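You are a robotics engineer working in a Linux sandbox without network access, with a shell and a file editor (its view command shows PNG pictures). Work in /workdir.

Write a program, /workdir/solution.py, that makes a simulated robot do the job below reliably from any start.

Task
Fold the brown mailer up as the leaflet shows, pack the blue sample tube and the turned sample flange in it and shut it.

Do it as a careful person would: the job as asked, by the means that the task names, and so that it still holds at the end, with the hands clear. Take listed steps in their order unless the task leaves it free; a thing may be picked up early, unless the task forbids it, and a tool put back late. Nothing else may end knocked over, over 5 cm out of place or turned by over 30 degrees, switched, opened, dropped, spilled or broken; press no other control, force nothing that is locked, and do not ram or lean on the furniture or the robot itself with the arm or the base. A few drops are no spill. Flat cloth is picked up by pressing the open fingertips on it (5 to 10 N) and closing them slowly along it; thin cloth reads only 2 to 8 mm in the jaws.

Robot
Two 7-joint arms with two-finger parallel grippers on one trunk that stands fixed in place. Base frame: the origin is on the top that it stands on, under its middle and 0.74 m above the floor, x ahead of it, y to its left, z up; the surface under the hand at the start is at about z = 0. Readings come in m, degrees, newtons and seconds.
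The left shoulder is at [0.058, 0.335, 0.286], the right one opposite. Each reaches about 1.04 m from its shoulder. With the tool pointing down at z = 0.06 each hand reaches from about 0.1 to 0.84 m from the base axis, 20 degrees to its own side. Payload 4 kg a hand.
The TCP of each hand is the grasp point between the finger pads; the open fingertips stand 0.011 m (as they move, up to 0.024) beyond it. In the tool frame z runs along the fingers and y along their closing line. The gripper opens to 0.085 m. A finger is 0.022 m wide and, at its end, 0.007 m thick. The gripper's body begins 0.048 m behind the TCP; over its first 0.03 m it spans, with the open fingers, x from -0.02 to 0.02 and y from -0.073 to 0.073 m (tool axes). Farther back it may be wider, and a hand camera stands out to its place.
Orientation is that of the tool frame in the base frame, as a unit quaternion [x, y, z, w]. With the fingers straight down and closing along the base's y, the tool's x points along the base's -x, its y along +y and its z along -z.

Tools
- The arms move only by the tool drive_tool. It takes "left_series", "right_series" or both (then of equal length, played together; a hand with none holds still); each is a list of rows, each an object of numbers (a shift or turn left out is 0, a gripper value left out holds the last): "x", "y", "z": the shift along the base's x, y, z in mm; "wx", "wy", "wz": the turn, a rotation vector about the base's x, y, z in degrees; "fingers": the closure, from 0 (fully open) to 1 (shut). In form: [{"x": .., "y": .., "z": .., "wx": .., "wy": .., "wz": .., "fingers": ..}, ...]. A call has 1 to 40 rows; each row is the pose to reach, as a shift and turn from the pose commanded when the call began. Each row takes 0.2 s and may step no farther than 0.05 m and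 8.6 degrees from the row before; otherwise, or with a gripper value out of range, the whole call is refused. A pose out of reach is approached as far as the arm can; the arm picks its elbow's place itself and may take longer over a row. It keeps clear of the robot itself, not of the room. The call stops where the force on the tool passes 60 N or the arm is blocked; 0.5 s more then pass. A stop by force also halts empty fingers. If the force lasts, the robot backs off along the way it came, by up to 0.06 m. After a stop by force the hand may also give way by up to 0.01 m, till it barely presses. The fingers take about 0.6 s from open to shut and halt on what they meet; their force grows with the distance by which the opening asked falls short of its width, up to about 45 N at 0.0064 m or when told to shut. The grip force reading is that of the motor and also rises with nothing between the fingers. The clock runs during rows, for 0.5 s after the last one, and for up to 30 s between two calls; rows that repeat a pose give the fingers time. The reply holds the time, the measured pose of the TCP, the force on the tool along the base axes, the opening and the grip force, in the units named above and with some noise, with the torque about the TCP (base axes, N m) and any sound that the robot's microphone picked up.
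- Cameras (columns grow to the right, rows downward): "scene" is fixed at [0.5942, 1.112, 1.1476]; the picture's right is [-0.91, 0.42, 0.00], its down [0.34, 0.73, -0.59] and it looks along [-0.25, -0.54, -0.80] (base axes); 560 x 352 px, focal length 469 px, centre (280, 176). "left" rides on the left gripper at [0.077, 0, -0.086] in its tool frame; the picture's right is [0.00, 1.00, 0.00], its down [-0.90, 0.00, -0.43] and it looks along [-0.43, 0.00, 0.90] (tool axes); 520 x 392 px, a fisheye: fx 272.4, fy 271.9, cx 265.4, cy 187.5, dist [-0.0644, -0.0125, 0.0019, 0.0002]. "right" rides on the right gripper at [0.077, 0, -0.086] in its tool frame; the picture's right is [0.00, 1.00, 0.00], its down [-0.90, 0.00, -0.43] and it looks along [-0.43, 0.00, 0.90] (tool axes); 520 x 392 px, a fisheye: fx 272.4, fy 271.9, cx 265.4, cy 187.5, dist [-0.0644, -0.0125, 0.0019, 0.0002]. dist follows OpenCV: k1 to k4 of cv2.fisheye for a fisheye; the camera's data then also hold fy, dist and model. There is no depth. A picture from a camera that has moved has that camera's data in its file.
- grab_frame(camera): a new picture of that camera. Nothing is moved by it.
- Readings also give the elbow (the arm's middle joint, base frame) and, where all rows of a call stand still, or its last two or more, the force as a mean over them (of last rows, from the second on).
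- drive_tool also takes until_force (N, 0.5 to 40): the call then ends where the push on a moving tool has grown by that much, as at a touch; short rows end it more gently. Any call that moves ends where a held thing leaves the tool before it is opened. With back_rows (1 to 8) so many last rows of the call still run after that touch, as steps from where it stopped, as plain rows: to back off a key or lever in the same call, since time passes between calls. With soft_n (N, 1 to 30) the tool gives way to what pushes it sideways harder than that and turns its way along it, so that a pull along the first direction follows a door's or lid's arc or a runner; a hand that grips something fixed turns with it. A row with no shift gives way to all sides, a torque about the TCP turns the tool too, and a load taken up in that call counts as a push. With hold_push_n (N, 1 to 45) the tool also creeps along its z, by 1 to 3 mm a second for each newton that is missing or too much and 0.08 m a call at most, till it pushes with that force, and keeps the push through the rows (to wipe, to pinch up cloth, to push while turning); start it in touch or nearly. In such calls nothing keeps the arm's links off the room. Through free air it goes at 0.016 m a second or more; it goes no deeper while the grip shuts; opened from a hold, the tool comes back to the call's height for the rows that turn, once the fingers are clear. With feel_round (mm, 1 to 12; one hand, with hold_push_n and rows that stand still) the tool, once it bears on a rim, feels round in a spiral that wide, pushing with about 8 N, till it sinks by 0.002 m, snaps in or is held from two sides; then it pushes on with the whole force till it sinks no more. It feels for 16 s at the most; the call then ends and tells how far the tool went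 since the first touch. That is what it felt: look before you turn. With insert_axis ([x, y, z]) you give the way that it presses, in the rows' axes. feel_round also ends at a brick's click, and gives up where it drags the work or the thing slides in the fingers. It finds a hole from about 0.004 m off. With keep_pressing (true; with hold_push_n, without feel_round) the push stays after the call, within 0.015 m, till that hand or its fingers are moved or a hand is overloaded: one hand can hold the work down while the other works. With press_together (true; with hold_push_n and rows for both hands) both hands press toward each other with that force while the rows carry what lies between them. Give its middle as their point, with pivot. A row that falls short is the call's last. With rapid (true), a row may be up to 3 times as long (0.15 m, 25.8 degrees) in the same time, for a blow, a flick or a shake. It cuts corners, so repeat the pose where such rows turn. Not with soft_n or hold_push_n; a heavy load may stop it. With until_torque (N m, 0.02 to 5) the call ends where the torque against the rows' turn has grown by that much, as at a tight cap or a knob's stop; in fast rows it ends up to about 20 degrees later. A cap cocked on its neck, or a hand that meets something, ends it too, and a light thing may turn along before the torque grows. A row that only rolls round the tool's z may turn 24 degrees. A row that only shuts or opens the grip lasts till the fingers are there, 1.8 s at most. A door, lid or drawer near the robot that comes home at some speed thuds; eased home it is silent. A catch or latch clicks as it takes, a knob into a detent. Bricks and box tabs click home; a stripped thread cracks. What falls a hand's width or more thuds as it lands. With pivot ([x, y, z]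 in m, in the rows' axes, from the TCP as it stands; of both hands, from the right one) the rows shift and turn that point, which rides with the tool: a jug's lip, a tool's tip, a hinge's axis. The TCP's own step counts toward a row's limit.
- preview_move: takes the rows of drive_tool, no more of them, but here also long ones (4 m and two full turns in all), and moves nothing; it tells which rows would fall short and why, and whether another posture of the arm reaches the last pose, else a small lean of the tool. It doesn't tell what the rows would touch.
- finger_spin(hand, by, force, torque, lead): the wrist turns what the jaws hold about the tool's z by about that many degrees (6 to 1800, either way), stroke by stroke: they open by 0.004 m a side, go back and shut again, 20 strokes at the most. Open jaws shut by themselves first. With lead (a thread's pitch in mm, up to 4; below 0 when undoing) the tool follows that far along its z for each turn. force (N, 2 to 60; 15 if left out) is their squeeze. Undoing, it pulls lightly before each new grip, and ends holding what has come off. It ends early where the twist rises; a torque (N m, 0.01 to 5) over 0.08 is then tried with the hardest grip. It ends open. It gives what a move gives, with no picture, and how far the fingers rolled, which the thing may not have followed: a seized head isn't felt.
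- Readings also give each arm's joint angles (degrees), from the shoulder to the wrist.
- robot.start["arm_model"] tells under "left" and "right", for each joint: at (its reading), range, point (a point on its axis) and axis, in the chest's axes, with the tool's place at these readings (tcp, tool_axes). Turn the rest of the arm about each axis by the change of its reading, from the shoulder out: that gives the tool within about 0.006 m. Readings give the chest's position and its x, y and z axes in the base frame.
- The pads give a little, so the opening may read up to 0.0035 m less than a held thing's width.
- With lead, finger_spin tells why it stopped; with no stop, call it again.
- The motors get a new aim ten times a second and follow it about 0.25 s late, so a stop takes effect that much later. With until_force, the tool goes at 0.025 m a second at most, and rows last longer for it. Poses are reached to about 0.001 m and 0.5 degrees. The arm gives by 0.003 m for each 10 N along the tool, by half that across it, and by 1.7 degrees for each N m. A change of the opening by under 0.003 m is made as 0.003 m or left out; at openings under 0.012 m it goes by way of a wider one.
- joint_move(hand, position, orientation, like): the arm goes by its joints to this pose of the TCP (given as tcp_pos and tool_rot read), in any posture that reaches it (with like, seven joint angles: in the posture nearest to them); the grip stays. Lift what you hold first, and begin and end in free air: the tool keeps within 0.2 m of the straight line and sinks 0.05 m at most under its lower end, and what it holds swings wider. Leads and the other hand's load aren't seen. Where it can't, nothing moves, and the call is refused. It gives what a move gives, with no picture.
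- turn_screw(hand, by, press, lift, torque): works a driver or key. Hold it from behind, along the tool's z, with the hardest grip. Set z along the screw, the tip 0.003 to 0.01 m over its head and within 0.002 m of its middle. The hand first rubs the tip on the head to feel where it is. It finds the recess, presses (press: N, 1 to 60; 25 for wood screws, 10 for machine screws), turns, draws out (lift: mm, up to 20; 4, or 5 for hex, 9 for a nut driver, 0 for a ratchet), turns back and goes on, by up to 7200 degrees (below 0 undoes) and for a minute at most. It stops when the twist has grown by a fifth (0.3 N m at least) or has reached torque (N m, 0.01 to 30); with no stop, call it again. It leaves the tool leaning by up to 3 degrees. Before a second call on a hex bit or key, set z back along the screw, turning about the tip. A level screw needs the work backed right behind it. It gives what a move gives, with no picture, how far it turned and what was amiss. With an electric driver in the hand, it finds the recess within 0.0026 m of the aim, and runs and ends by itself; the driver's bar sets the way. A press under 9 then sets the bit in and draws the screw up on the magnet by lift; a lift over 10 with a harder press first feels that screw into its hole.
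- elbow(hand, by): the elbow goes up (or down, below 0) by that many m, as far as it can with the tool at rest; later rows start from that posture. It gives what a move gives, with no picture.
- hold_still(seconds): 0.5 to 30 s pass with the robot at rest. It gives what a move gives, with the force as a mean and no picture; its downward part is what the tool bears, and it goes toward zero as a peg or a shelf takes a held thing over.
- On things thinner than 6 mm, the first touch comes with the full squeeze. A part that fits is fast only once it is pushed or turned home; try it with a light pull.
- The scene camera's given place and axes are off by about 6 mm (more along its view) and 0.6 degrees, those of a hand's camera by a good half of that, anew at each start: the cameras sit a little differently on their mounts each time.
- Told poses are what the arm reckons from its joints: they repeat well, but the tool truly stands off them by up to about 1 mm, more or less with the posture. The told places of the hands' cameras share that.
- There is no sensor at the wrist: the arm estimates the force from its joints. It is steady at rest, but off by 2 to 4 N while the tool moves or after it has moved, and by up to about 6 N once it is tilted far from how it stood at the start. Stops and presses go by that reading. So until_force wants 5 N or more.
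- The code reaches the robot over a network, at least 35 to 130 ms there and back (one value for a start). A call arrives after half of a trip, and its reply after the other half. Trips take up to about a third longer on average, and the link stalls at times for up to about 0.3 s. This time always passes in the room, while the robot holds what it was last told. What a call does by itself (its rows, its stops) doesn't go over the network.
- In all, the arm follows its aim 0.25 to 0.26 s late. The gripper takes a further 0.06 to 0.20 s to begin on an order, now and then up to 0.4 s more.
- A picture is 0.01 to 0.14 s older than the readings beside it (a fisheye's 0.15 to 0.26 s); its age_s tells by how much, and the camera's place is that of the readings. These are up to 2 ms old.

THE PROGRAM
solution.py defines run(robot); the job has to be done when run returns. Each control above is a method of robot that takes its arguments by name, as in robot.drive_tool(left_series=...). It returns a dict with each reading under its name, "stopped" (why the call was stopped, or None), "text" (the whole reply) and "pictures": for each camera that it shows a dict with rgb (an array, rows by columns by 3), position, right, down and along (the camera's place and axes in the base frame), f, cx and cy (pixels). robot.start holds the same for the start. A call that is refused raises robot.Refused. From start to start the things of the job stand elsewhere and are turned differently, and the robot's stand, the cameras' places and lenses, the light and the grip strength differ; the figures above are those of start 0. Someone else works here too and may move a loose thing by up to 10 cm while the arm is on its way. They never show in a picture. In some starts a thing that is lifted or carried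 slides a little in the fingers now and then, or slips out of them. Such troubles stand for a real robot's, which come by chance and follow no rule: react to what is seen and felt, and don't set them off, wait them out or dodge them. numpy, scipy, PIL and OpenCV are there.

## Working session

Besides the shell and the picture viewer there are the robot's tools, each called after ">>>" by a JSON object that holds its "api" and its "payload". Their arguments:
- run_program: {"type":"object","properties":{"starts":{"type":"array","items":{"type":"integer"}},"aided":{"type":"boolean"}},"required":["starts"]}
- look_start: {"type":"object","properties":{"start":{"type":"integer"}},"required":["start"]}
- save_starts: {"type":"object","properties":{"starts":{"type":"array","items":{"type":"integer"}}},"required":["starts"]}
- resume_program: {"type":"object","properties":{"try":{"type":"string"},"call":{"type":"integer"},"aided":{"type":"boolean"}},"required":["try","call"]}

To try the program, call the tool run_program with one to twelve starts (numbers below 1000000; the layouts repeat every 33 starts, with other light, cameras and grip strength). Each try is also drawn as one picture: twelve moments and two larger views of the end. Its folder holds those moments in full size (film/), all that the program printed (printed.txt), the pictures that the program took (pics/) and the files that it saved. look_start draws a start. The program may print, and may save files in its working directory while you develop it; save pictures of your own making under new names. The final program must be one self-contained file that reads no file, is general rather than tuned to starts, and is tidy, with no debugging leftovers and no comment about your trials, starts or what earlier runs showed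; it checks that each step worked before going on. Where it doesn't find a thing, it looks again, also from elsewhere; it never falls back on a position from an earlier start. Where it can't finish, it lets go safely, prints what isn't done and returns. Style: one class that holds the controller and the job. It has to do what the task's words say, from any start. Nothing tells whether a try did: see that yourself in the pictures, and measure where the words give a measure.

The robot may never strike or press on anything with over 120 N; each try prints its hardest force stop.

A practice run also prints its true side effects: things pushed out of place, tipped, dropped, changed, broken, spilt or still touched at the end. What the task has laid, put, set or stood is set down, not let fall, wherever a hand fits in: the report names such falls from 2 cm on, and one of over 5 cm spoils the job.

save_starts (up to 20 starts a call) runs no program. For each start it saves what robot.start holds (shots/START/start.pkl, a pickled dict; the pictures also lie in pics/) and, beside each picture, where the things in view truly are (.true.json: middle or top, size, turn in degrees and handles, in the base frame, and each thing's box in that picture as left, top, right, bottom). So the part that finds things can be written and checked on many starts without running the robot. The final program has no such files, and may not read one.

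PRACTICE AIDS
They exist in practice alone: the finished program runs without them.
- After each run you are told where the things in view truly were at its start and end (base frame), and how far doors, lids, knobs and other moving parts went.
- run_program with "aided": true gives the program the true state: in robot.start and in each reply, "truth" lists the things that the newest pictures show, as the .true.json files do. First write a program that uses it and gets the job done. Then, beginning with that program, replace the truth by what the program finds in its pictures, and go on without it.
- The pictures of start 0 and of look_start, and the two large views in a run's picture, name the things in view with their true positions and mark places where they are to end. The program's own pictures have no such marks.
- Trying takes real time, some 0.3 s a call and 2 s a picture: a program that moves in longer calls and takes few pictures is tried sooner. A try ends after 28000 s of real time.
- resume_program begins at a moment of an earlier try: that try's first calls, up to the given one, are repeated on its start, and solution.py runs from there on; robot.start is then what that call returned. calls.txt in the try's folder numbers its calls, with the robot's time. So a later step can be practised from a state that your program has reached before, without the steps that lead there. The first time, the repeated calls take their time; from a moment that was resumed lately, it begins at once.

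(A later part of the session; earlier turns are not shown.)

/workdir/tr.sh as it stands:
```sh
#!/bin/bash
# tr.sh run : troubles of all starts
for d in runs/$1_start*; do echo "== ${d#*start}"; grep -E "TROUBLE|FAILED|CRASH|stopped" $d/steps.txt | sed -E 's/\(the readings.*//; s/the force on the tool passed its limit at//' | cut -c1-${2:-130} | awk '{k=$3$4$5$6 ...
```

```bash
cd /workdir; cat src/j_job.py; cat dev.py
```

```text
    # ---- The job

    def fold_makers(self):
        """For each fold, in the leaflet's order: a function from the mailer's shape to the fold."""
        wall = self.wall_grips((-40, -65))
        return [self.front_fold, self.handle_fold, self.back_fold,
                *(partial(self.ear_fold, side=side, sign=sign) for sign in (-1, 1) for side in (1, -1)),
                partial(self.side_fold, side=-1, holds=self.holds([(45, -5), (62, -5)], 45)),
                partial(self.lock_fold, side=-1),
                partial(self.side_fold, side=1, holds=wall), partial(self.lock_fold, side=1, holds=wall),
                partial(self.wing_fold, side=1), partial(self.wing_fold, side=-1), self.tuck_fold, self.lid_fold]

    def try_fold(self, index, fold):
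        """Do a fold once and measure what came of it."""
        self.attempt(lambda: self.perform(fold, *self.bring(index, fold)))
        self.locate(fold.least)

    def make_fold(self, index, maker):
        """Do a fold, again if need be, till its tabs have clicked and the cameras show that it holds."""
        self.clicks = 0
        for attempt in range(7):
            if self.shape["lid"] > HALF_SHUT:
                self.try_fold(index, self.reopening(self.shape))
            fold = maker(self.shape)
            self.try_fold(index, fold)
            stays = all(self.shape[name] > least for name, least in fold.least.items())
            if stays and (self.clicks >= fold.tabs or attempt > 1):
                self.shunned = []
                return
            self.shunned.append(self.pose)
            print(f"The {fold.name} is not folded yet.")
        raise Failed(f"the {fold.name} does not stay folded")

    def pack(self, name):
        """Put a thing into the mailer, again if need be, till it has been set down there."""
        for attempt in range(8):
            done = self.attempt(self.put_in, name)
            before, inside = self.pose, [item for item, pose in self.items.items() if self.in_mailer(pose)]
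            self.locate()
            for item in inside * int(apart(self.pose, before) > 0.005):
                place = np.r_[local(before, self.items[item] * [1, 1, 0])[:2], self.items[item][2] - before[2]]
                self.refind(item, composed(self.pose, place))
            if self.in_mailer(self.items[name]) and (done or attempt > 2):
                return
        raise Failed(f"the {name} cannot be put into the mailer")

    def work(self):
        makers, folds = self.fold_makers(), []
        for maker in makers:
            folds.append(maker(folds[-1].shapes[-1] if folds else self.shape))
        self.undone = [fold.name for fold in folds[:-1]] + list(ITEM_SIZES) + [folds[-1].name]
        self.survey()
        self.chart(folds)
        for index, maker in enumerate(makers[:-1]):
            self.make_fold(index, maker)
            self.undone.pop(0)
        self.bring(len(folds) - 1, self.lid_fold(self.shape))
        for name in ITEM_SIZES:
            self.pack(name)
            self.undone.pop(0)
        self.items = {}
        self.make_fold(len(folds) - 1, self.lid_fold)

    def run(self):
        try:
            self.work()
            print("The mailer is folded, packed and shut.")
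        except Exception as trouble:  # whatever went wrong, the hands let go
            print(f"Giving up: {trouble}. Not done: {', '.join(self.undone)}.")
            self.back_off()
import pickle, time
np.set_printoptions(precision=3,suppress=True,linewidth=200)
SHORT={'front wall':'front','back wall':'back','lid':'lid','tuck flap':'tuck','left front ear':'front ear-','right front ear':'front ear+','left back ear':'back ear-','right back ear':'back ear+','left outer wall':'outer-','left wall top':'top-','left inner wall':'inner-','right outer wall':'outer+','right wall top':'top+','right inner wall':'inner+','left lid wing':'wing-','right lid wing':'wing+'}
ABBR=lambda k:''.join(w[0] for w in k.rstrip('+-').split())+(k[-1] if k[-1] in '+-' else '') if k not in('tuck','lid') else k
L=lambda v:','.join(str(int(x)) for x in np.round(v))
class Dev(MailerJob):
    def __init__(s,robot,table=(0.35,-0.05,0.)):
        if 'arm_model' not in robot.start:
            robot.start['arm_model']=ARM_MODEL
        if 'pictures' not in robot.start or not all(h in robot.start['pictures'] for h in HANDS):
            robot.start['pictures']={h:robot.grab_frame(camera=h)['pictures'][h] for h in HANDS}
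        super().__init__(robot); s.th={}; s.note(robot.start); s.table=np.array(table); s.ncall=0; s.trace=False; s.said=[]
        for h in HANDS: s.gap[h]=min(OPEN,max(0,s.opening(h)))
    def note(s,rep):
        for t in rep.get('truth') or []: s.th[t['name']]=t
    def call(s,control,**kw):
        r=super().call(control,**kw); s.note(r); s.ncall+=1
        with open('log.txt','a') as f:
            f.write(f"{s.ncall} {control} t{r['clock']} {[ (k,len(v)) for k,v in kw.items() if k.endswith('series')]} stop={r['stopped']}\n")
            for h in HANDS:
                if (h+'_series' in kw or h==s.holder) and s.pose is not None:
                    P=s.tpose('brown mailer'); p,R=s.measured(h); B=spin(P[2])
                    f.write(f"    {h[0]} tip {L(local(P,p+R[:,2]*tip_reach(max(0,s.opening(h)))/1000)*1000)} z{L(R[:,2]@B*100)} F{L(s.force(h)@B)} op{s.opening(h):.1f} ff{r[h+'_finger_force']:.0f} q{L(r[h+'_joint angles'])}\n")
            if 'brown mailer' in s.th: f.write('    '+s.state()+'\n')
        extra=[l for l in r['text'].splitlines() if any(w in l.lower() for w in('click','thud','sound','crack','stopped')) and 'stops so far' not in l and 'held thing left' not in l]
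        if extra: s.log('   !!',' | '.join(extra)[:160])
        return r
    def tpose(s,n):
        if n not in s.th: return s.pose
        t=s.th[n]; return np.array([*t['centre'][:2],np.radians(t['yaw'])])
    def angles(s): return {v:s.th['brown mailer '+k]['now'] for k,v in SHORT.items() if 'brown mailer '+k in s.th}
    def sync(s):
        s.pose=s.tpose('brown mailer')
        if 'leaflet' in s.th: s.leaflet=s.tpose('leaflet')
    def state(s):
        if 'brown mailer' not in s.th: return ''
        m=s.th['brown mailer']
        return f"[{m['centre'][0]:.3f} {m['centre'][1]:.3f} {m['centre'][2]:.3f} {m['yaw']} t{m.get('tilt')}] "+' '.join(f"{ABBR(k)}={v:.0f}" for k,v in s.angles().items() if abs(v)>=2 or k[:3] in('out','top','inn') and s.trace)
    def tip(s,h):
        p,R=s.measured(h); return local(s.tpose('brown mailer'),p+R[:,2]*tip_reach(max(0,s.opening(h)))/1000)*1000
    def say(s,h,txt=''):
        now=s.state().split(); new=[w for w in now if w not in s.said]; s.said=now
        s.log('     ',txt,L(s.tip(h)),'op%.0f/%.0f'%(s.opening(h),s.reading[h+'_finger_force']),'F',L(s.force(h)@spin(s.pose[2])),'H%.0f'%s.force(OTHER[h])[2],' '.join(new))
    def snap(s,cam='scene'):
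        r=s.robot.grab_frame(camera=cam); s.note(r); s.ncall+=1; return r['pictures'][cam]
ARM_MODEL={'left': {'at': [7.13, 23.69, -30.42, 92.24, 12.74, 67.53, 139.65], 'range': [[-175.0, 175.0], [-126.0, 126.0], [-175.0, 175.0], [2.0, 145.0], [-175.0, 175.0], [-117.0, 117.0], [-175.0, 175.0]], 'point': [[0.06, 0.33, -0.1283], [0.0607, 0.3353, 0.0], [0.1453, 0.3312, 0.1927], [0.2256, 0.3156, 0.3866], [0.3688, 0.1859, 0.3083], [0.4434, 0.1224, 0.2678], [0.4433, 0.1223, 0.1004]], 'axis': [[0.0, 0.0, -1.0], [0.1241, 0.9923, 0.0], [0.3987, -0.0499, 0.9157], [0.5671, 0.7981, -0.2034], [0.7046, -0.598, -0.382], [0.6472, 0.7623, 0.0003], [0.0004, 0.0001, -1.0]], 'slides': [False, False, False, False, False, False, False], 'tcp': [0.4434, 0.1223, -0.0417], 'tool_axes': [[-1.0, -0.0004, -0.0004], [-0.0004, 1.0, 0.0001], [0.0004, 0.0001, -1.0]]}, 'right': {'at': [121.11, -31.62, 74.22, 100.91, 30.32, 88.72, 129.78], 'range': [[-175.0, 175.0], [-126.0, 126.0], [-175.0, 175.0], [2.0, 145.0], [-175.0, 175.0], [-117.0, 117.0], [-175.0, 175.0]], 'point': [[0.06, -0.33, -0.1283], [0.0646, -0.3272, 0.0], [0.1271, -0.4184, 0.1792], [0.1799, -0.5092, 0.3616], [0.3091, -0.3456, 0.3604], [0.3768, -0.2641, 0.3581], [0.3768, -0.2639, 0.1907]], 'axis': [[0.0, 0.0, 1.0], [-0.8561, -0.5167, 0.0], [-0.2709, 0.4488, -0.8516], [-0.6563, 0.5611, 0.5045], [-0.6402, -0.7679, 0.0212], [-0.7681, 0.6403, -0.0003], [-0.001, -0.0007, 1.0]], 'slides': [False, False, False, False, False, False, False], 'tcp': [0.377, -0.2638, 0.0486], 'tool_axes': [[-1.0, 0.0006, -0.001], [0.0006, 1.0, 0.0007], [0.001, 0.0007, -1.0]]}}
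def _setup(s,i,holding=None):
    s.table=np.array(TABLES[i%33]); s.clutter=np.maximum(np.linalg.norm(TABLE_CELLS-[0.19,0.56,0],axis=-1)-0.04,0)
    s.leaflet=np.array(LEAFLETS[i%33]); s.snap('scene'); s.items={k:s.tpose(n) for k,n in NAMES.items() if n in s.th}
    s.sync(); s.shape.update(s.angles()); s.located=True
Dev.setup=_setup
TABLES=[[0.384, 0.224, -0.775], [0.347, -0.153, 0.003], [0.355, 0.032, -0.012], [0.343, -0.255, 0.017], [0.338, 0.147, -0.014], [0.377, 0.157, -0.768], [0.432, 0.217, -0.79], [0.352, 0.185, -0.024], [0.443, 0.211, -0.775], [0.428, 0.195, -0.785], [0.427, 0.218, -0.773], [0.305, 0.095, 0.017], [0.411, 0.207, -0.797], [0.29, 0.185, 0.0], [0.372, 0.174, -0.789], [0.352, -0.155, 0.002], [0.348, -0.056, -0.002], [0.361, 0.05, 0.0], [0.342, 0.145, -0.799], [0.365, 0.131, -0.778], [0.357, -0.06, -0.002], [0.354, 0.238, -0.001], [0.347, 0.203, -0.795], [0.305, 0.288, -0.003], [0.349, 0.159, -0.008], [0.369, 0.257, -0.856], [0.35, 0.045, -0.001], [0.43, 0.207, -0.774], [0.351, 0.141, -0.779], [0.338, 0.17, 0.0], [0.37, 0.219, -0.792], [0.355, 0.2, -0.78], [0.425, 0.201, -0.785]]
LEAFLETS=[[0.466, 0.038, -2.478], [0.565, -0.238, -1.71], [0.585, 0.046, -1.571], [0.544, -0.367, -1.553], [0.519, 0.226, -1.414], [0.455, 0.012, -2.513], [0.573, 0.048, -2.478], [0.557, 0.105, -1.745], [0.522, 0.038, -2.548], [0.474, 0.02, -2.601], [0.638, 0.164, -2.094], [0.481, 0.181, -1.466], [0.603, 0.093, -2.269], [0.528, 0.255, -1.588], [0.554, 0.056, -2.531], [0.544, -0.269, -1.658], [0.524, -0.037, -1.518], [0.554, -0.062, -1.763], [0.531, 0.041, -2.391], [0.42, -0.088, -2.321], [0.579, -0.062, -1.518], [0.569, 0.25, -1.571], [0.471, 0.03, -2.234], [0.485, 0.178, -1.484], [0.569, 0.15, -1.571], [0.52, 0.047, -2.356], [0.581, 0.068, -1.553], [0.593, 0.103, -2.234], [0.585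, 0.055, -2.391], [0.583, 0.262, -1.518], [0.634, 0.189, -2.409], [0.495, 0.041, -2.304], [0.595, 0.081, -2.217]]
def _locate(s,creases=()):
    s.tag='locate %d '%s.ncall+','.join(creases); old=s.pose.copy(); n0=s.nview
    try: MailerJob.locate(s,creases)
    finally:
        s.tag=None; F=s.fitted
        if 'brown mailer' in s.th:
            P=s.tpose('brown mailer'); T=s.angles(); D=lambda d:L(np.r_[d[:2]@spin(old[2])[:2,:2]*1000,np.degrees(wrap(d[2]))])
            bad=' '.join(f"{ABBR(k)}={s.shape[k]:.0f}/{T[k]:.0f}" for k in T if abs(s.shape[k]-T[k])>(4 if k in('front','back','lid') else 12))
            s.log('  at',D(P-old),s.changes(),'| err',D(s.pose-P),bad,f"sh{F.share:.2f} v{n0+1}-{s.nview}")
        else: s.log('  at',s.pose,' '.join(f"{ABBR(k)}={v:.0f}" for k,v in s.shape.items() if v),f"sh{F.share:.2f} v{n0+1}-{s.nview}")
Dev.locate=_locate
def _fit(s,*a): s.fitted=MailerJob.fit(s,*a); return s.fitted
Dev.fit=_fit; Dev.nview=0
def _log(s,*a):
    with open('steps.txt','a') as f: print(s.ncall,f"t{s.reading['clock']:.0f}",*a,file=f)
Dev.log=_log
def _changes(s):
    a=s.angles(); old=s.__dict__.setdefault('told',{}); new={k:v for k,v in a.items() if abs(v-old.get(k,0))>=4}; old.update(new)
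    return ' '.join(f"{ABBR(k)}={v:.0f}" for k,v in new.items())
Dev.changes=_changes
def _glance(s,hand):
    s.tag='glance'
    try: MailerJob.glance(s,hand)
    finally: s.tag=None
Dev.glance=_glance
def _stroke(s,hand,keys):
    if not s.trace or len(keys)<3: return MailerJob.stroke(s,hand,keys)
    n=[0]
    def one(h,position=None,rot=None,gap=None,*a,**o):
        ok=MailerJob.move(s,h,position,rot,gap,*a,**o)
        if rot is not None:
            n[0]+=1; s.say(h,f"k{n[0]}{np.round(local(s.pose,position+rot[:,2]*tip_reach(gap)/1000)*1000).astype(int).tolist()}".replace(' ',''))
        return ok
    s.move=one
    try: MailerJob.stroke(s,hand,keys)
    finally: del s.move
Dev.stroke=_stroke
NAMES={'tube':'blue sample tube','flange':'turned sample flange'}
def _refind(s,name,near,views=()):
    s.tag='refind '+name
    try: MailerJob.refind(s,name,near,views)
    finally: s.tag=None
    if NAMES[name] in s.th:
        d=s.items[name]-s.tpose(NAMES[name]); s.log('  refind',name,s.items[name],'err',L(np.r_[d[:2]*1000,np.degrees(wrap(2*d[2]))/2*(name=='tube')]))
    else: s.log('  refind',name,s.items[name])
Dev.refind=_refind
def _push(s,h,k,i,w,t): s.log('push' if i is not None else 'rub',h,L(k.tip),len(w),w[-1]); return MailerJob.push(s,h,k,i,w,t)
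def _lead(s,w,n): s.log('lead',w[-1],n); return MailerJob.lead(s,w,n)
def _transfer(s,n,h,k,a,t): s.log('transfer',n,h,L(k.rot[:,2]*100),a,t); return MailerJob.transfer(s,n,h,k,a,t)
def _perform(s,f,w,k,h):
    s.log(f.name.upper(),w,s.pose,'slack %.3f'%s.fold_slack(f,s.pose[None])[0][0],'k',L(k[0].tip),'hold',L(h.tip),L(h.rot[:,0]*100),L(h.rot[:,2]*100)); return MailerJob.perform(s,f,w,k,h)
Dev.push,Dev.lead,Dev.transfer,Dev.perform=_push,_lead,_transfer,_perform
def _attempt(s,action,*a):
    try: action(*a); return True
    except Failed as e:
        s.log('TROUBLE',e,s.reading['stopped']); s.back_off(); return False
Dev.attempt=_attempt
def _view(s,camera,picture):
    n=s.__dict__['nview']=s.__dict__.get('nview',0)+1
    rec={'camera':camera,'picture':{**picture,'rgb':cv2.imencode('.png',picture['rgb'])[1]},'reading':{k:v for k,v in s.reading.items() if k not in('pictures','truth','text','arm_model')},'gap':dict(s.gap),'truth':dict(s.th),'tag':s.__dict__.get('tag'),'pose':s.pose,'shape':dict(s.shape),'call':s.ncall,'items':dict(s.items)}
    pickle.dump(rec,open(f'view{n:03d}.pkl','wb'))
    return MailerJob.view(s,camera,picture)
Dev.view=_view
def _grab(s,camera): return s.view(camera,s.snap(camera))
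Dev.grab=_grab
def _route(s,hand,goal,clearance):
    p=MailerJob.route(s,hand,goal,clearance)
    if p is None:
        a=s.posture(hand); s.log('   noroute',hand,L(np.degrees(a)),L(clearance(a[None])[0]*1000),'->',L(np.degrees(goal)),L(clearance(goal[None])[0]*1000))
    return p
Dev.route=_route
```

```bash
cd /workdir; cat src/b_arm.py; head -40 runs/076_start128/steps.txt | cut -c1-220
```

```text
class MailerJob:
    """The controller of the two arms and the job that they do."""

    def __init__(self, robot):
        self.robot = robot
        self.reading = robot.start
        self.random = np.random.default_rng(0)
        self.aim = {hand: self.measured(hand) for hand in HANDS}
        self.gap = {hand: OPEN for hand in HANDS}
        self.shoulder, self.links, self.eye = {}, {}, {}
        for hand in HANDS:
            model = robot.start["arm_model"][hand]
            points = np.array(model["point"] + [model["tcp"]]) + robot.start["chest position"]
            self.shoulder[hand] = np.array([points[0, 0], points[0, 1], points[1, 2]])
            self.links[hand] = np.linalg.norm(np.diff(points[1::2], axis=0), axis=1)
            (position, rot), (place, axes) = self.aim[hand], told_place(robot.start["pictures"][hand])
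            self.eye[hand] = ((place - position) @ rot, rot.T @ axes)  # the hand's camera in the tool frame
        self.table = None  # pose of the table top
        self.leaflet = None  # pose of the leaflet's stand
        self.clutter = np.ones(TABLE_CELLS.shape[:2])  # over the table: distance from things that are not of the job
        self.items = {}  # poses of the things to pack that still lie on the table
        self.pose = None  # pose of the mailer
        self.located = False  # whether that pose can be trusted
        self.shape = dict.fromkeys(FOLDED, 0.0)  # its crease angles
        self.other_shapes = []  # less likely ones, till it is measured again
        self.holder = None  # the hand that holds the mailer
        self.load = None  # the hand that carries a thing, and the thing's spheres in its tool frame
        self.clicks = 0  # how many clicks have been heard in the present step
        self.item_cost = ITEM_COST
        self.shunned = []  # poses of the mailer at which the present fold has failed
        self.barred = set()  # the hands and their leans with which a thing could not be reached
        self.alarm = None  # the pose that the last glance doubted
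        self.undone = []  # the steps that are still open
        self.hold_lists = {}
        self.casts = {}  # each camera's tint of the grey mat
        # How each camera sits off its told place (mm, degrees) and how far it blurs edges outward (pixels).
        self.mounts = {camera: np.zeros(7) for camera in (*HANDS, "scene")}
        self.mount_spread = np.diag(np.outer([1, 1, 1.8], [3.5] * 3 + [0.35] * 4).ravel() ** 2)

    # ---- Arm model: the elbow stays above the line from shoulder to wrist.

    def measured(self, hand):
        return (np.array(self.reading[hand + "_tcp_pos"], float),
                Rotation.from_quat(self.reading[hand + "_tool_rot"]).as_matrix())

    def joints(self, hand, position, rot):
        """Six joint angles that reach tool poses, and the slack left to reach and joint limits."""
        upper, fore, tool = self.links[hand]
        wrist = position - tool * rot[..., 2] - self.shoulder[hand]
        distance = np.linalg.norm(wrist, axis=-1)
        pan = np.arctan2(wrist[..., 1], wrist[..., 0])
        bend = np.arccos(np.clip((distance ** 2 - upper ** 2 - fore ** 2) / (2 * upper * fore), -1, 1))
        lift = (np.arccos(wrist[..., 2] / distance)
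                - np.arctan2(fore * np.sin(bend), upper + fore * np.cos(bend)))
        rest = np.swapaxes(spin(pan) @ spin(lift + bend, 2, 0), -1, -2) @ (rot * [-1, -1, 1])
        angles = np.stack([pan, lift, bend, np.arctan2(rest[..., 1, 2], rest[..., 0, 2]),
                           np.arccos(np.clip(rest[..., 2, 2], -1, 1)),
                           np.arctan2(rest[..., 2, 1], -rest[..., 2, 0])], axis=-1)
        return angles, np.minimum(self.joint_slack(hand, angles), np.minimum(distance - 0.25, 0.722 - distance))

    def all_joints(self, hand):
        """The seven joint angles of an arm as they read. The third, zero in the model, swings the elbow."""
        return np.radians(self.reading[hand + "_joint angles"]) * JOINT_SIGNS[hand]

    def posture(self, hand):
        """The six joint angles of the model for where a hand is."""
        angles, roll = self.joints(hand, *self.aim[hand])[0], self.all_joints(hand)[6]
        return np.r_[angles[:5], roll + wrap(angles[5] - roll)]

    def swings(self, hand, positions, rots):
        """Seven joint angles and the elbow at each pose of a way that the robot follows with the least joint motion."""
        (upper, fore, tool), angles, postures, elbows = self.links[hand], self.all_joints(hand), [], []
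        for position, goal in zip(positions, rots * [-1, -1, 1]):
            for _ in range(2):
                rot, points, axes = np.eye(3), [self.shoulder[hand]], []
                for index, length in enumerate((0, 0, upper, 0, fore, 0, tool)):
                    axes.append(rot[:, 2 - index % 2])
                    rot = rot @ (spin(angles[index], 2, 0) if index % 2 else spin(angles[index]))
                    points.append(points[-1] + length * rot[:, 2])
                jacobian = np.hstack([np.cross(axes, points[-1] - points[:-1]), axes]).T
                miss = np.r_[position - points[-1], Rotation.from_matrix(goal @ rot.T).as_rotvec()]
                angles = angles + np.linalg.lstsq(jacobian, miss, rcond=1e-3)[0]
            postures.append(angles)
            elbows.append(points[3])
        return np.array(postures), np.array(elbows)

    def joint_slack(self, hand, angles):
        """Distance from the joints' limits; the wrist also keeps in front of the mast and off the shoulder's axis."""
        least, most = (-112, 150) if hand == "left" else (-150, 112)
        low, high = np.radians([[least, -40, 10, -140, 14, -170], [most, 100, 146, 140, 113, 170]])
        radius = np.sin(np.cumsum(angles[..., 1:3], axis=-1)) @ self.links[hand][:2]
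        return np.minimum((np.minimum(angles - low, high - angles) * [0.3, 0.3, 1.0, 0.3, 0.3, 0.2]).min(-1),
                          radius - 0.2)

    def forward(self, hand, angles):
        """TCP position, tool axes and elbow for six joint angles."""
        upper, fore, tool = self.links[hand]
        pan, lift, bend, twist, flex, roll = np.moveaxis(angles, -1, 0)
        elbow = self.shoulder[hand] + upper * (spin(pan) @ spin(lift, 2, 0))[..., 2]
        forearm = spin(pan) @ spin(lift + bend, 2, 0)
        rot = forearm @ spin(twist) @ spin(flex, 2, 0) @ spin(roll) * [-1, -1, 1]
        return elbow + fore * forearm[..., 2] + tool * rot[..., 2], rot, elbow

    def arm_balls(self, hand, position, rot, elbow, gap):
        """Spheres that cover the hand, the forearm and the upper arm."""
        centres, radii = hand_balls(gap)
        wrist = position - self.links[hand][2] * rot[..., 2]
        limbs = [wrist + (elbow - wrist) * share for share in (0.25, 0.5, 0.75, 1.0)]
        limbs += [elbow + (self.shoulder[hand] - elbow) * share for share in (0.2, 0.4, 0.6)]
        return (np.concatenate([position[..., None, :] + centres @ np.swapaxes(rot, -1, -2),
                                np.stack(limbs, axis=-2)], axis=-2),
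                np.r_[radii, 0.05, 0.05, 0.055, 0.07, 0.055, 0.055, 0.055])

    def present_balls(self, hand):
        return self.arm_balls(hand, *self.measured(hand), np.array(self.reading[hand + "_elbow"]), self.gap[hand])

    # ---- Room model

    def room_distance(self, points):
        """Distance of points from the leaflet, the window and rail behind the table, and small things."""
        along, depth, height = np.moveaxis(local(self.leaflet, points), -1, 0)
        profile = np.maximum(np.maximum(0.453 * height - 0.891 * (depth + 0.0965), height - 0.265),
                             0.976 * (depth - 0.0965) + 0.216 * height)
        beyond = np.abs(along) - 0.21
        distance = (np.hypot(np.maximum(profile, 0), np.maximum(beyond, 0))
                    + np.minimum(np.maximum(profile, beyond), 0))
        x, y, _ = np.moveaxis(local(self.table, points), -1, 0)
        small = self.clutter[np.clip(x * 100 + 50.5, 0, 100).astype(int), np.clip(y * 100 + 80.5, 0, 160).astype(int)]
        return np.minimum.reduce([distance, 0.39 - x, np.maximum(0.33 - x, height - 0.1),
                                  np.hypot(small, np.maximum(height - 0.075, 0)) - 0.01])

    def trunk_distance(self, points):
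        """Distance of points from the camera mast, its foot and bracket, and the columns of the arms."""
        posts = [(-0.015, 0, 1.0, 0.04), (0, 0, 0.06, 0.052), (0.04, 0, 0.08, 0.045)]
        posts += [(*shoulder, 0.06) for shoulder in self.shoulder.values()]
        x, y, z = np.moveaxis(points, -1, 0)
        return np.minimum.reduce([np.sqrt((x - px) ** 2 + (y - py) ** 2 + np.maximum(z - top, 0) ** 2) - radius
                                  for px, py, top, radius in posts])

    def item_distance(self, points, items=None):
        """Distance of points from the things to pack."""
        distance = np.ones(points.shape[:-1])
        for name, pose in (self.items if items is None else items).items():
            half, radius = ITEM_SIZES[name]
            x, y, z = np.moveaxis(local(pose, points), -1, 0)
            distance = np.minimum(distance, np.sqrt(np.maximum(np.abs(x) - half, 0) ** 2 + y ** 2
                                                    + np.maximum(z - 0.01, 0) ** 2) - radius)
        return distance

    def table_margin(self, points):
        """How far points lie inside the table's edges."""
        return ([0.4, 0.7] - np.abs(local(self.table, points)[..., :2])).min(-1)

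    def arm_clearance(self, balls, radii):
        """Clearance of an arm's spheres from the room and the trunk."""
        return np.minimum((self.room_distance(balls) - radii).min(-1),
                          (self.trunk_distance(balls[..., :-3, :]) - radii[:-3]).min(-1))

    def reach(self, hand, position, rot, gap):
        """Joint angles, slack and spheres of an arm at tool poses."""
        angles, slack = self.joints(hand, position, rot)
        balls, radii = self.arm_balls(hand, position, rot, self.forward(hand, angles)[2], gap)
        return angles, np.minimum(slack, self.arm_clearance(balls, radii) - 0.01), balls, radii

    # ---- Motion

    def call(self, control, **arguments):
        try:
            self.reading = getattr(self.robot, control)(**arguments)
        except self.robot.Refused as refusal:
            raise Failed(f"the robot refused a move ({refusal})") from refusal
        self.clicks += sum(line.count("click") for line in self.reading["text"].splitlines() if "heard" in line)
        return self.reading

    def drive(self, ways, **options):
        """Lead hands through lists of (position, axes, gap, metres per row); False if stopped short."""
        rows = {hand: [] for hand in ways}
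        last = {hand: (*self.aim[hand], self.gap[hand]) for hand in ways}
        for goals in zip(*ways.values()):
            turns = [Rotation.from_matrix(goal[1] @ last[hand][1].T).as_rotvec()
                     for hand, goal in zip(ways, goals)]
            count = max(max(np.linalg.norm(goal[0] - last[hand][0]) / goal[3], np.linalg.norm(rotvec) / 0.145,
                            abs(goal[2] - last[hand][2]) / (2000 * goal[3]))
                        for hand, goal, rotvec in zip(ways, goals, turns))
            count = max(1, int(np.ceil(count - 1e-6)))
            for hand, (position, rot, gap, _), rotvec in zip(ways, goals, turns):
                start, start_rot, start_gap = last[hand]
                for share in np.arange(1, count + 1) / count:
                    rows[hand].append((start + (position - start) * share,
                                       Rotation.from_rotvec(rotvec * share).as_matrix() @ start_rot,
                                       start_gap + (gap - start_gap) * share))
                last[hand] = (position, rot, gap)
        while any(rows.values()):
            size = min(self.chunk_size(hand, rows[hand][:40]) for hand in rows)
            stop = self.call("drive_tool", **options, **{
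                hand + "_series": [self.row(hand, *goal) for goal in rows[hand][:size]] for hand in rows})["stopped"]
            if stop:
                rows = {hand: rows.get(hand, [(*self.aim[hand], self.gap[hand])] * max(map(len, rows.values())))
                        for hand in {*rows, self.holder} - {None}}
                self.aim = {hand: self.measured(hand) for hand in HANDS}
                if "left the tool" not in stop or self.load is not None:
                    return False
                size = min(int(re.search(r"\d+", stop).group()), len(rows[next(iter(ways))]) - 1)
                self.gap.update({hand: rows[hand][size][2] for hand in rows})
                return self.drive({hand: [(*goal, 0.049) for goal in rows[hand][size:]] for hand in rows}, **options)
            for hand in rows:
                self.aim[hand], self.gap[hand] = rows[hand][:size][-1][:2], rows[hand][:size][-1][2]
            rows = {hand: rows[hand][size:] for hand in rows}
        return True

    def chunk_size(self, hand, rows):
        """How many rows go in one call: they turn less than half round and do not swing the elbow astray."""
        positions, rots = np.array([row[0] for row in rows]), np.array([row[1] for row in rows])
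        astray = self.astray(hand, positions, rots) & self.can_straighten(hand)
        if astray.any() and self.straighten(hand):
            astray = self.astray(hand, positions, rots)
        stop = astray | ((rots * self.aim[hand][1]).sum((1, 2)) < -0.9)
        return max(1, stop.argmax()) if stop.any() else len(rows)

    def astray(self, hand, positions, rots):
        """At which poses of a way the elbow will have swung far, or near something, or the joints to a limit."""
        angles, elbows = self.swings(hand, positions, rots)
        swing = np.linalg.norm(elbows - self.forward(hand, self.joints(hand, positions, rots)[0])[2], axis=1)
        balls, radii = self.arm_balls(hand, positions, rots, elbows, 0)
        limbs = balls[:, -LIMB_BALLS:], radii[-LIMB_BALLS:]
        room = np.minimum(self.arm_clearance(*limbs), ball_gap(*limbs, *self.present_balls(OTHER[hand])))
        limits = (angles[:, 5] < 0.12) | (np.abs(angles[:, 3:]) > np.radians([144, 170, 115, 172])).any(-1)
        return (swing > 0.14) | (swing > 0.025) & ((room < 0.025) | limits)

    def row(self, hand, position, rot, gap):
        shift = (position - self.aim[hand][0]) * 1000
        rotvec = Rotation.from_matrix(rot @ self.aim[hand][1].T).as_rotvec(degrees=True)
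        values = [*shift, *rotvec, np.clip(1 - gap / OPEN, 0, 1)]
        return dict(zip(("x", "y", "z", "wx", "wy", "wz", "fingers"), map(float, values)))

    def opening(self, hand):
        return self.reading[hand + "_opening"] * 1000

    def force(self, hand):
        return np.array(self.reading[hand + "_wrist_force"], float)

    def move(self, hand, position=None, rot=None, gap=None, pace=0.04, **options):
        goal = (self.aim[hand][0] if position is None else position, self.aim[hand][1] if rot is None else rot,
                self.gap[hand] if gap is None else gap, pace)
        return self.drive({hand: [goal]}, **options)

    def arrived(self, hand):
        return np.linalg.norm(self.measured(hand)[0] - self.aim[hand][0]) < 0.004

    def settle(self, hand):
        """In free air: take up any difference between where the hand is and where it was sent."""
        position, rot = self.aim[hand]
        for _ in range(3):
            found, found_rot = self.measured(hand)
            if np.linalg.norm(found - position) < 0.002 and np.trace(found_rot @ rot.T) > 2.9995:
                return
            self.aim[hand] = (found, found_rot)
            self.move(hand, position, rot)
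        self.aim[hand] = self.measured(hand)
        raise Failed(f"the {hand} hand does not get where it is sent")

    def can_straighten(self, hand):
        """Not while the hand bears on the card or pinches it, nor low down with the wrist bent the wrong way."""
        pinching = self.load is None and self.opening(hand) > 0.7 and self.reading[hand + "_finger_force"] > 1.5
        return (hand != self.holder and self.arrived(hand) and not pinching
                and (self.all_joints(hand)[5] > 0 or self.aim[hand][0][2] > 0.28))

    def straighten(self, hand):
        """Bring an elbow that has swung sideways back over the line from shoulder to wrist; False if it is left.

        Small steps keep the tool in its place.
        """
        (position, rot), present, wanted = self.aim[hand], self.all_joints(hand), self.posture(hand)
        swing = np.linalg.norm(self.forward(hand, wanted)[2] - self.reading[hand + "_elbow"])
        if not self.can_straighten(hand) or swing < 0.015 and abs(present[2]) < 0.8 and present[5] > 0:
            return False
        wanted = np.insert(wanted, 2, 0)
        steps = 1 + int(np.abs(wanted - present).max() / (0.45 if position[2] < 0.28 else 1.0)) * (present[5] > 0)
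        for angles in np.linspace(present, wanted, 1 + steps)[1:]:
            try:
                self.call("joint_move", hand=hand, position=position.tolist(),
                          orientation=Rotation.from_matrix(rot).as_quat().tolist(),
                          like=np.degrees(angles * JOINT_SIGNS[hand]).tolist())
            except Failed:
                self.call("elbow", hand=hand, by=0.3)
                break
            if self.reading["stopped"]:
                back = {each: [(*self.aim[each], self.gap[each], 0.02)] for each in HANDS}
                self.aim = {each: self.measured(each) for each in HANDS}
                if "left the tool" not in self.reading["stopped"] or self.load is not None or not self.drive(back):
                    raise Failed(f"the {hand} arm met something")
                break
        return True

    def rise(self, hand):
        """Lift a hand, if nothing is above it, to where the arm can be given its usual posture."""
        position, rot = self.aim[hand]
        way = np.linspace(position, np.maximum(position, [-9, -9, 0.33]), 8)
        room = self.free_space(hand, self.gap[hand])(self.joints(hand, way, np.array([rot] * len(way)))[0])[:, :-1]
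        if (room >= np.minimum(room[0] - 0.002, 0.005)).all() and self.move(hand, way[-1]):
            self.straighten(hand)

    def free_space(self, hand, gap):
        """A function that gives an arm's clearances at joint angles: from the other arm, the room, the things
        to pack, the mailer as it probably is and as it may be, and the joints' limits.

        While the mailer's place is not known, the hand stays above the height of what may stand on the table.
        """
        cards = [cKDTree(placed(self.pose, np.vstack([card_points(shape, 12) for shape in shapes])))
                 for shapes in ([self.shape], self.other_shapes) if shapes and self.located]
        other = self.present_balls(OTHER[hand])

        def clearance(angles):
            position, rot, elbow = self.forward(hand, angles)
            balls, radii = self.arm_balls(hand, position, rot, elbow, gap)
            if self.load is not None and self.load[0] == hand:
                balls = np.concatenate([position[:, None] + self.load[1] @ np.swapaxes(rot, -1, -2), balls], axis=1)
                radii = np.r_[self.load[2], radii]
            near = np.minimum(self.item_distance(balls), balls[..., 2])
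            near[:, :9] -= 0.28 * (not self.located)
            distances = [near] + [card.query(balls, distance_upper_bound=0.15)[0] for card in cards]
            return np.column_stack([ball_gap(balls, radii, *other) - 0.015, self.arm_clearance(balls, radii) - 0.005,
                                    *((distance - radii).min(-1) for distance in distances),
                                    self.joint_slack(hand, angles) + 0.02])
        return clearance

    def route(self, hand, goal, clearance):
        """A list of joint angles that leads to a goal with room to spare, or None."""
        start = self.posture(hand)
        ends = np.array([start, goal])
        allowed = np.minimum(clearance(ends) - 0.002, 0.02)
        weight = np.array([0.6, 0.6, 0.5, 0.3, 0.35, 0.1])
        if allowed[1, 0] < -0.02:
            return None

        def passable(first, second):
            count = 2 + int(np.abs((second - first) * weight).sum() / 0.012)
            angles = np.linspace(first, second, count)
            away = np.abs((angles[:, None] - ends) * weight).sum(-1)
            return (clearance(angles) >= np.minimum((allowed + 0.1 * away[..., None]).min(1), 0.02)).all()

        def lifted(angles, height):
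            position, rot, _ = self.forward(hand, angles)
            return angles + wrap(self.joints(hand, position + height * UP, rot)[0] - angles)

        paths = [np.array([start, lifted(start, a), lifted(goal, b), goal])
                 for a in (0, 0.05, 0.12, 0.2, 0.3) for b in (0, 0.05, 0.12, 0.2, 0.3)]
        for path in sorted(paths, key=lambda path: duration(np.diff(path, axis=0)).sum()):
            if all(passable(a, b) for a, b in zip(path, path[1:])):
                return path
        trees = [([start], [0]), ([goal], [0])]
        for attempt in range(900):
            aim = start + (goal - start) * self.random.uniform() + self.random.normal(size=6) * [.7, .4, .4, .5, .5, .7]
            tips = {}
            for side in (attempt % 2, 1 - attempt % 2):
                nodes, parents = trees[side]
                distance = np.abs((np.array(nodes) - aim) * weight).sum(-1)
                parent = distance.argmin()
                if not tips:
                    aim = nodes[parent] + (aim - nodes[parent]) * min(1, 0.15 / distance[parent])
                if not passable(nodes[parent], aim):
                    break
                nodes.append(aim)
                parents.append(parent)
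                tips[side] = [len(nodes) - 1]
                while tips[side][-1]:
                    tips[side].append(parents[tips[side][-1]])
            if len(tips) == 2:
                nodes = [trees[0][0][i] for i in tips[0][::-1]] + [trees[1][0][i] for i in tips[1][1:]]
                path = [0]
                while path[-1] < len(nodes) - 1:
                    path.append(next(i for i in range(len(nodes) - 1, path[-1], -1)
                                     if i == path[-1] + 1 or passable(nodes[path[-1]], nodes[i])))
                return np.array(nodes)[path]
        return None

    def travel(self, hand, position, rot, gap=None, insist=True):
        """Bring a hand through free air to a pose, moving the other one aside if it is free and in the way."""
        gap = self.gap[hand] if gap is None else gap
        goal = self.joints(hand, position, rot)[0]
        if self.all_joints(hand)[5] < 0:
            self.rise(hand)
        path = self.route(hand, goal, self.free_space(hand, max(gap, self.gap[hand])))
        if path is None and insist and self.holder is None:
            self.park(OTHER[hand], self.reach(hand, position, rot, gap)[2:], wide=True)
            path = self.route(hand, goal, self.free_space(hand, max(gap, self.gap[hand])))
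        if path is None:
            raise Failed(f"no free way for the {hand} hand")
        way, last = [], self.aim[hand]
        angles = np.vstack([np.linspace(a, b, 2 + int(np.abs(b - a).max() / 0.01))[1:]
                            for a, b in zip(path, path[1:])])
        poses = list(zip(*self.forward(hand, angles)[:2]))
        for this, following in zip(poses, poses[1:]):
            if np.linalg.norm(following[0] - last[0]) > 0.045 or np.trace(following[1] @ last[1].T) < 2.98:
                way.append((*this, gap, 0.049))
                last = this
        way.append((position, rot, gap, 0.049))
        if not self.drive({hand: way}):
            raise Failed(f"the {hand} hand met something on its way")
        self.settle(hand)

    def travel_to_best(self, hand, positions, rots, costs, gap=None):
        """Bring a hand to the cheapest of some poses to which there is a free way."""
        gap = self.gap[hand] if gap is None else gap
        clearance = self.free_space(hand, max(gap, self.gap[hand]))
        for index in np.argsort(costs)[:4]:
            if np.isfinite(costs[index]) and self.route(
                    hand, self.joints(hand, positions[index], rots[index])[0], clearance) is not None:
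                self.travel(hand, positions[index], rots[index], gap, insist=False)
                return True
        return False

    def travel_costs(self, hand, positions, rots):
        """Seconds to each of some poses; endless where a pose is out of reach or cramped."""
        angles, slack = self.joints(hand, positions, rots)
        good = np.flatnonzero(slack > 0.02)
        good = good[self.free_space(hand, OPEN)(angles[good]).min(-1) > 0.03]
        costs = np.full(len(angles), np.inf)
        costs[good] = duration(angles[good] - self.posture(hand))
        return costs

    def park(self, hand, avoid, wide=False):
        """Take a hand up and out of the way of some spheres; if wide, far over to its own side."""
        pan, radius, height, roll = (lattice((2.4, 0.06, 0.06, 2), (0.2, 0.06, 0.06, 0.5)) + [0, 0.34, 0.33, 0]).T
        positions = self.shoulder[hand] * [1, 1, 0] + radius[:, None] * spin(pan)[..., 0] + height[:, None] * UP
        rots = spin(pan - roll) @ attitude((1, 0))
        balls, radii = self.reach(hand, positions, rots, self.gap[hand])[2:]
        distance, nearest = cKDTree(avoid[0]).query(balls)
        room = (distance - radii - avoid[1][nearest]).min(-1)
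        costs = (self.travel_costs(hand, positions, rots) + 60 * np.maximum(0.12 - room, 0)
                 + (8 if wide else 1) * np.abs(pan - (1 if hand == "left" else -1)))
        if not self.travel_to_best(hand, positions, rots, costs) and ball_gap(*avoid, *self.present_balls(hand)) < 0:
            raise Failed(f"the {hand} hand cannot get out of the way")
28 t60   refind tube [0.181 0.414 0.445]
30 t64   refind flange [ 0.094 -0.171  0.013]
30 t64 rub right -123,0,3 2 [0.217 0.142 2.302]
45 t110   at [0.225 0.139 2.281]  sh1.00 v17-19
45 t110 push left -204,-65,0 3 [0.216 0.124 2.16 ]
60 t138   at [0.212 0.125 2.163]  sh0.97 v21-23
60 t138 FRONT WALL left [0.212 0.125 2.163] slack 0.007 k -30,-142,30 hold 0,35,3 0,100,0 0,0,-100
72 t157       k1[-30,-142,-2] -30,-142,0 op0/24 F -2,1,10 H37 
73 t159       k2[-30,-123,-1] -32,-134,0 op0/24 F 2,-22,1 H37 
74 t160       k3[-30,-122,10] -32,-132,11 op0/24 F -1,-22,1 H37 
75 t161       k4[-30,-119,21] -32,-129,23 op0/24 F -2,-20,2 H37 
76 t163       k5[-30,-115,30] -32,-124,32 op0/24 F 0,-16,7 H37 
77 t164       k6[-30,-110,38] -32,-117,41 op0/24 F -1,-14,7 H37 
78 t165       k7[-30,-105,43] -32,-111,45 op0/24 F -1,-10,7 H37 
79 t166       k8[-30,-71,46] -32,-76,60 op0/24 F 1,-10,39 H37 
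80 t168       k9[-30,-51,42] -30,-51,43 op0/24 F 0,-3,4 H37 
81 t169       k10[-30,-37,33] -30,-38,34 op0/24 F -1,-4,3 H37 
82 t171       k11[-30,-26,19] -30,-31,27 op0/24 F 3,-14,22 H38 
84 t180       k12[-30,-55,44] -30,-55,44 op0/24 F -2,-1,2 H36 
85 t181       k13[-30,-100,49] -30,-100,49 op0/24 F -2,3,2 H35 
86 t182       k14[-30,-110,89] -30,-110,90 op0/24 F -1,1,0 H36 
93 t190   at [0.212 0.125 2.163] f=88 fe+=-20 fe-=-20 sh0.97 v26-27
93 t190 CRASH Traceback (most recent call last):
  File "solution.py", line 2419, in run
    try: j.work(); j.log('DONE',st())
         ~~~~~~^^
  File "solution.py", line 2253, in work
    self.make_fold(index, maker)
    ~~~~~~~~~~~~~~^^^^^^^^^^^^^^
  File "solution.py", line 2223, in make_fold
    self.try_fold(index, fold)
    ~~~~~~~~~~~~~^^^^^^^^^^^^^
  File "solution.py", line 2214, in try_fold
    self.locate(fold.least)
    ~~~~~~~~~~~^^^^^^^^^^^^
  File "solution.py", line 2326, in _locate
    try: MailerJob.locate(s,creases)
         ~~~~~~~~~~~~~~~~^^^^^^^^^^^
  File "solution.py", line 2063, in locate
    views += self.look(placed(self.pose, np.vstack([
```

```bash
cd /workdir; sed -i 's/^L=lambda v:.*/L=lambda v:",".join(str(int(x)) for x in np.round(np.clip(v,-9999,9999)))/' dev.py; bash tr.sh 076 | cut -c1-200; for s in 123 125 126 129 131 132 137; do echo == $s; grep -E "refind" runs/076_start$s/steps.txt | tail -2 | cut -c1-120; tail -2 runs/076_start$s/steps.txt | cut -c1-250; done
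```

```text
== 123
== 125
== 126
481 t814    !! stopped in row 2 (left hand):  60 N 
481 t814 TROUBLE the right hand was stopped in a fold stopped in row 2 (left hand):  60 N 
== 128
93 t190 CRASH Traceback (most recent call last):
== 129
153 t290    !! stopped in row 6 (right hand):  60 N 
153 t290 TROUBLE the left hand was stopped in a fold stopped in row 6 (right hand):  60 N 
294 t526    !! stopped in row 8 (right hand):  60 N 
294 t526 TROUBLE the left hand was stopped in a fold stopped in row 8 (right hand):  60 N 
== 131
== 132
== 137
106 t212    !! stopped in row 6 (right hand):  60 N 
106 t212 TROUBLE the left hand was stopped in a fold stopped in row 6 (right hand):  60 N 
== 123
765 t1359   refind tube [ 0.307  0.061 -1.957]
789 t1394   refind flange [ 0.271  0.106 -2.929]
834 t1461   at [ 0.299  0.09  -1.354] f=89 b=92 lid=92 tuck=90 fe+=90 fe-=90 be+=90 be-=90 o+=90 o-=90 t+=90 t-=90 i+=90 i-=90 w+=90 w-=90 sh0.96 v156-159
834 t1461 DONE 
== 125
728 t1332   refind tube [ 0.295  0.076 -2.004]
755 t1382   refind flange [ 0.266  0.111 -2.964]
801 t1452   at [ 0.291  0.109 -1.383] f=89 b=92 lid=92 tuck=90 fe+=90 fe-=90 be+=90 be-=90 o+=90 o-=91 t+=90 t-=90 i+=90 i-=90 w+=90 w-=90 sh0.97 v147-150
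801 t1452 DONE 
== 126
803 t1374   refind tube [ 0.279  0.083 -8.258]
829 t1416   refind flange [ 0.247  0.137 -9.209]
875 t1487   at [ 0.275  0.115 -7.637] f=89 b=92 lid=91 tuck=90 fe+=90 fe-=90 be+=90 be-=90 o+=90 o-=91 t+=90 t-=90 i+=90 i-=90 w+=90 w-=90 sh0.97 v165-168
875 t1487 DONE 
== 129
944 t1683   refind tube [ 0.283  0.136 -1.651]
972 t1722   refind flange [0.237 0.173 0.546]
1016 t1786   at [ 0.271  0.164 -1.022] f=93 b=92 lid=91 tuck=90 fe+=90 fe-=90 be+=90 be-=90 o+=89 o-=91 t+=90 t-=90 i+=90 i-=90 w+=90 w-=90 sh0.94 v187-190
1016 t1786 DONE 
== 131
715 t1203   refind tube [ 0.301  0.285 -0.14 ]
742 t1254   refind flange [ 0.322  0.231 -5.459]
789 t1328   at [ 0.321  0.268 -3.889] f=92 b=92 lid=91 tuck=98 fe+=90 fe-=90 be+=90 be-=90 o+=91 o-=90 t+=90 t-=90 i+=90 i-=90 w+=90 w-=90 sh0.96 v146-149
789 t1328 DONE 
== 132
786 t1377   refind tube [ 0.416  0.391 -1.671]
811 t1416   refind flange [ 0.362  0.365 -6.982]
859 t1491   at [ 0.398  0.368 -5.412] f=90 b=91 lid=92 tuck=90 fe+=90 fe-=90 be+=90 be-=90 o+=90 o-=90 t+=90 t-=90 i+=90 i-=90 w+=90 w-=90 sh0.97 v162-165
859 t1491 DONE 
== 137
783 t1358   refind tube [ 0.446  0.393 -7.938]
808 t1397   refind flange [  0.392   0.367 -13.264]
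853 t1465   at [  0.424   0.371 -11.7  ] f=89 b=91 lid=91 tuck=90 fe+=90 fe-=90 be+=90 be-=90 o+=90 o-=90 t+=90 t-=90 i+=90 i-=90 w+=90 w-=90 sh0.97 v159-162
853 t1465 DONE 
```

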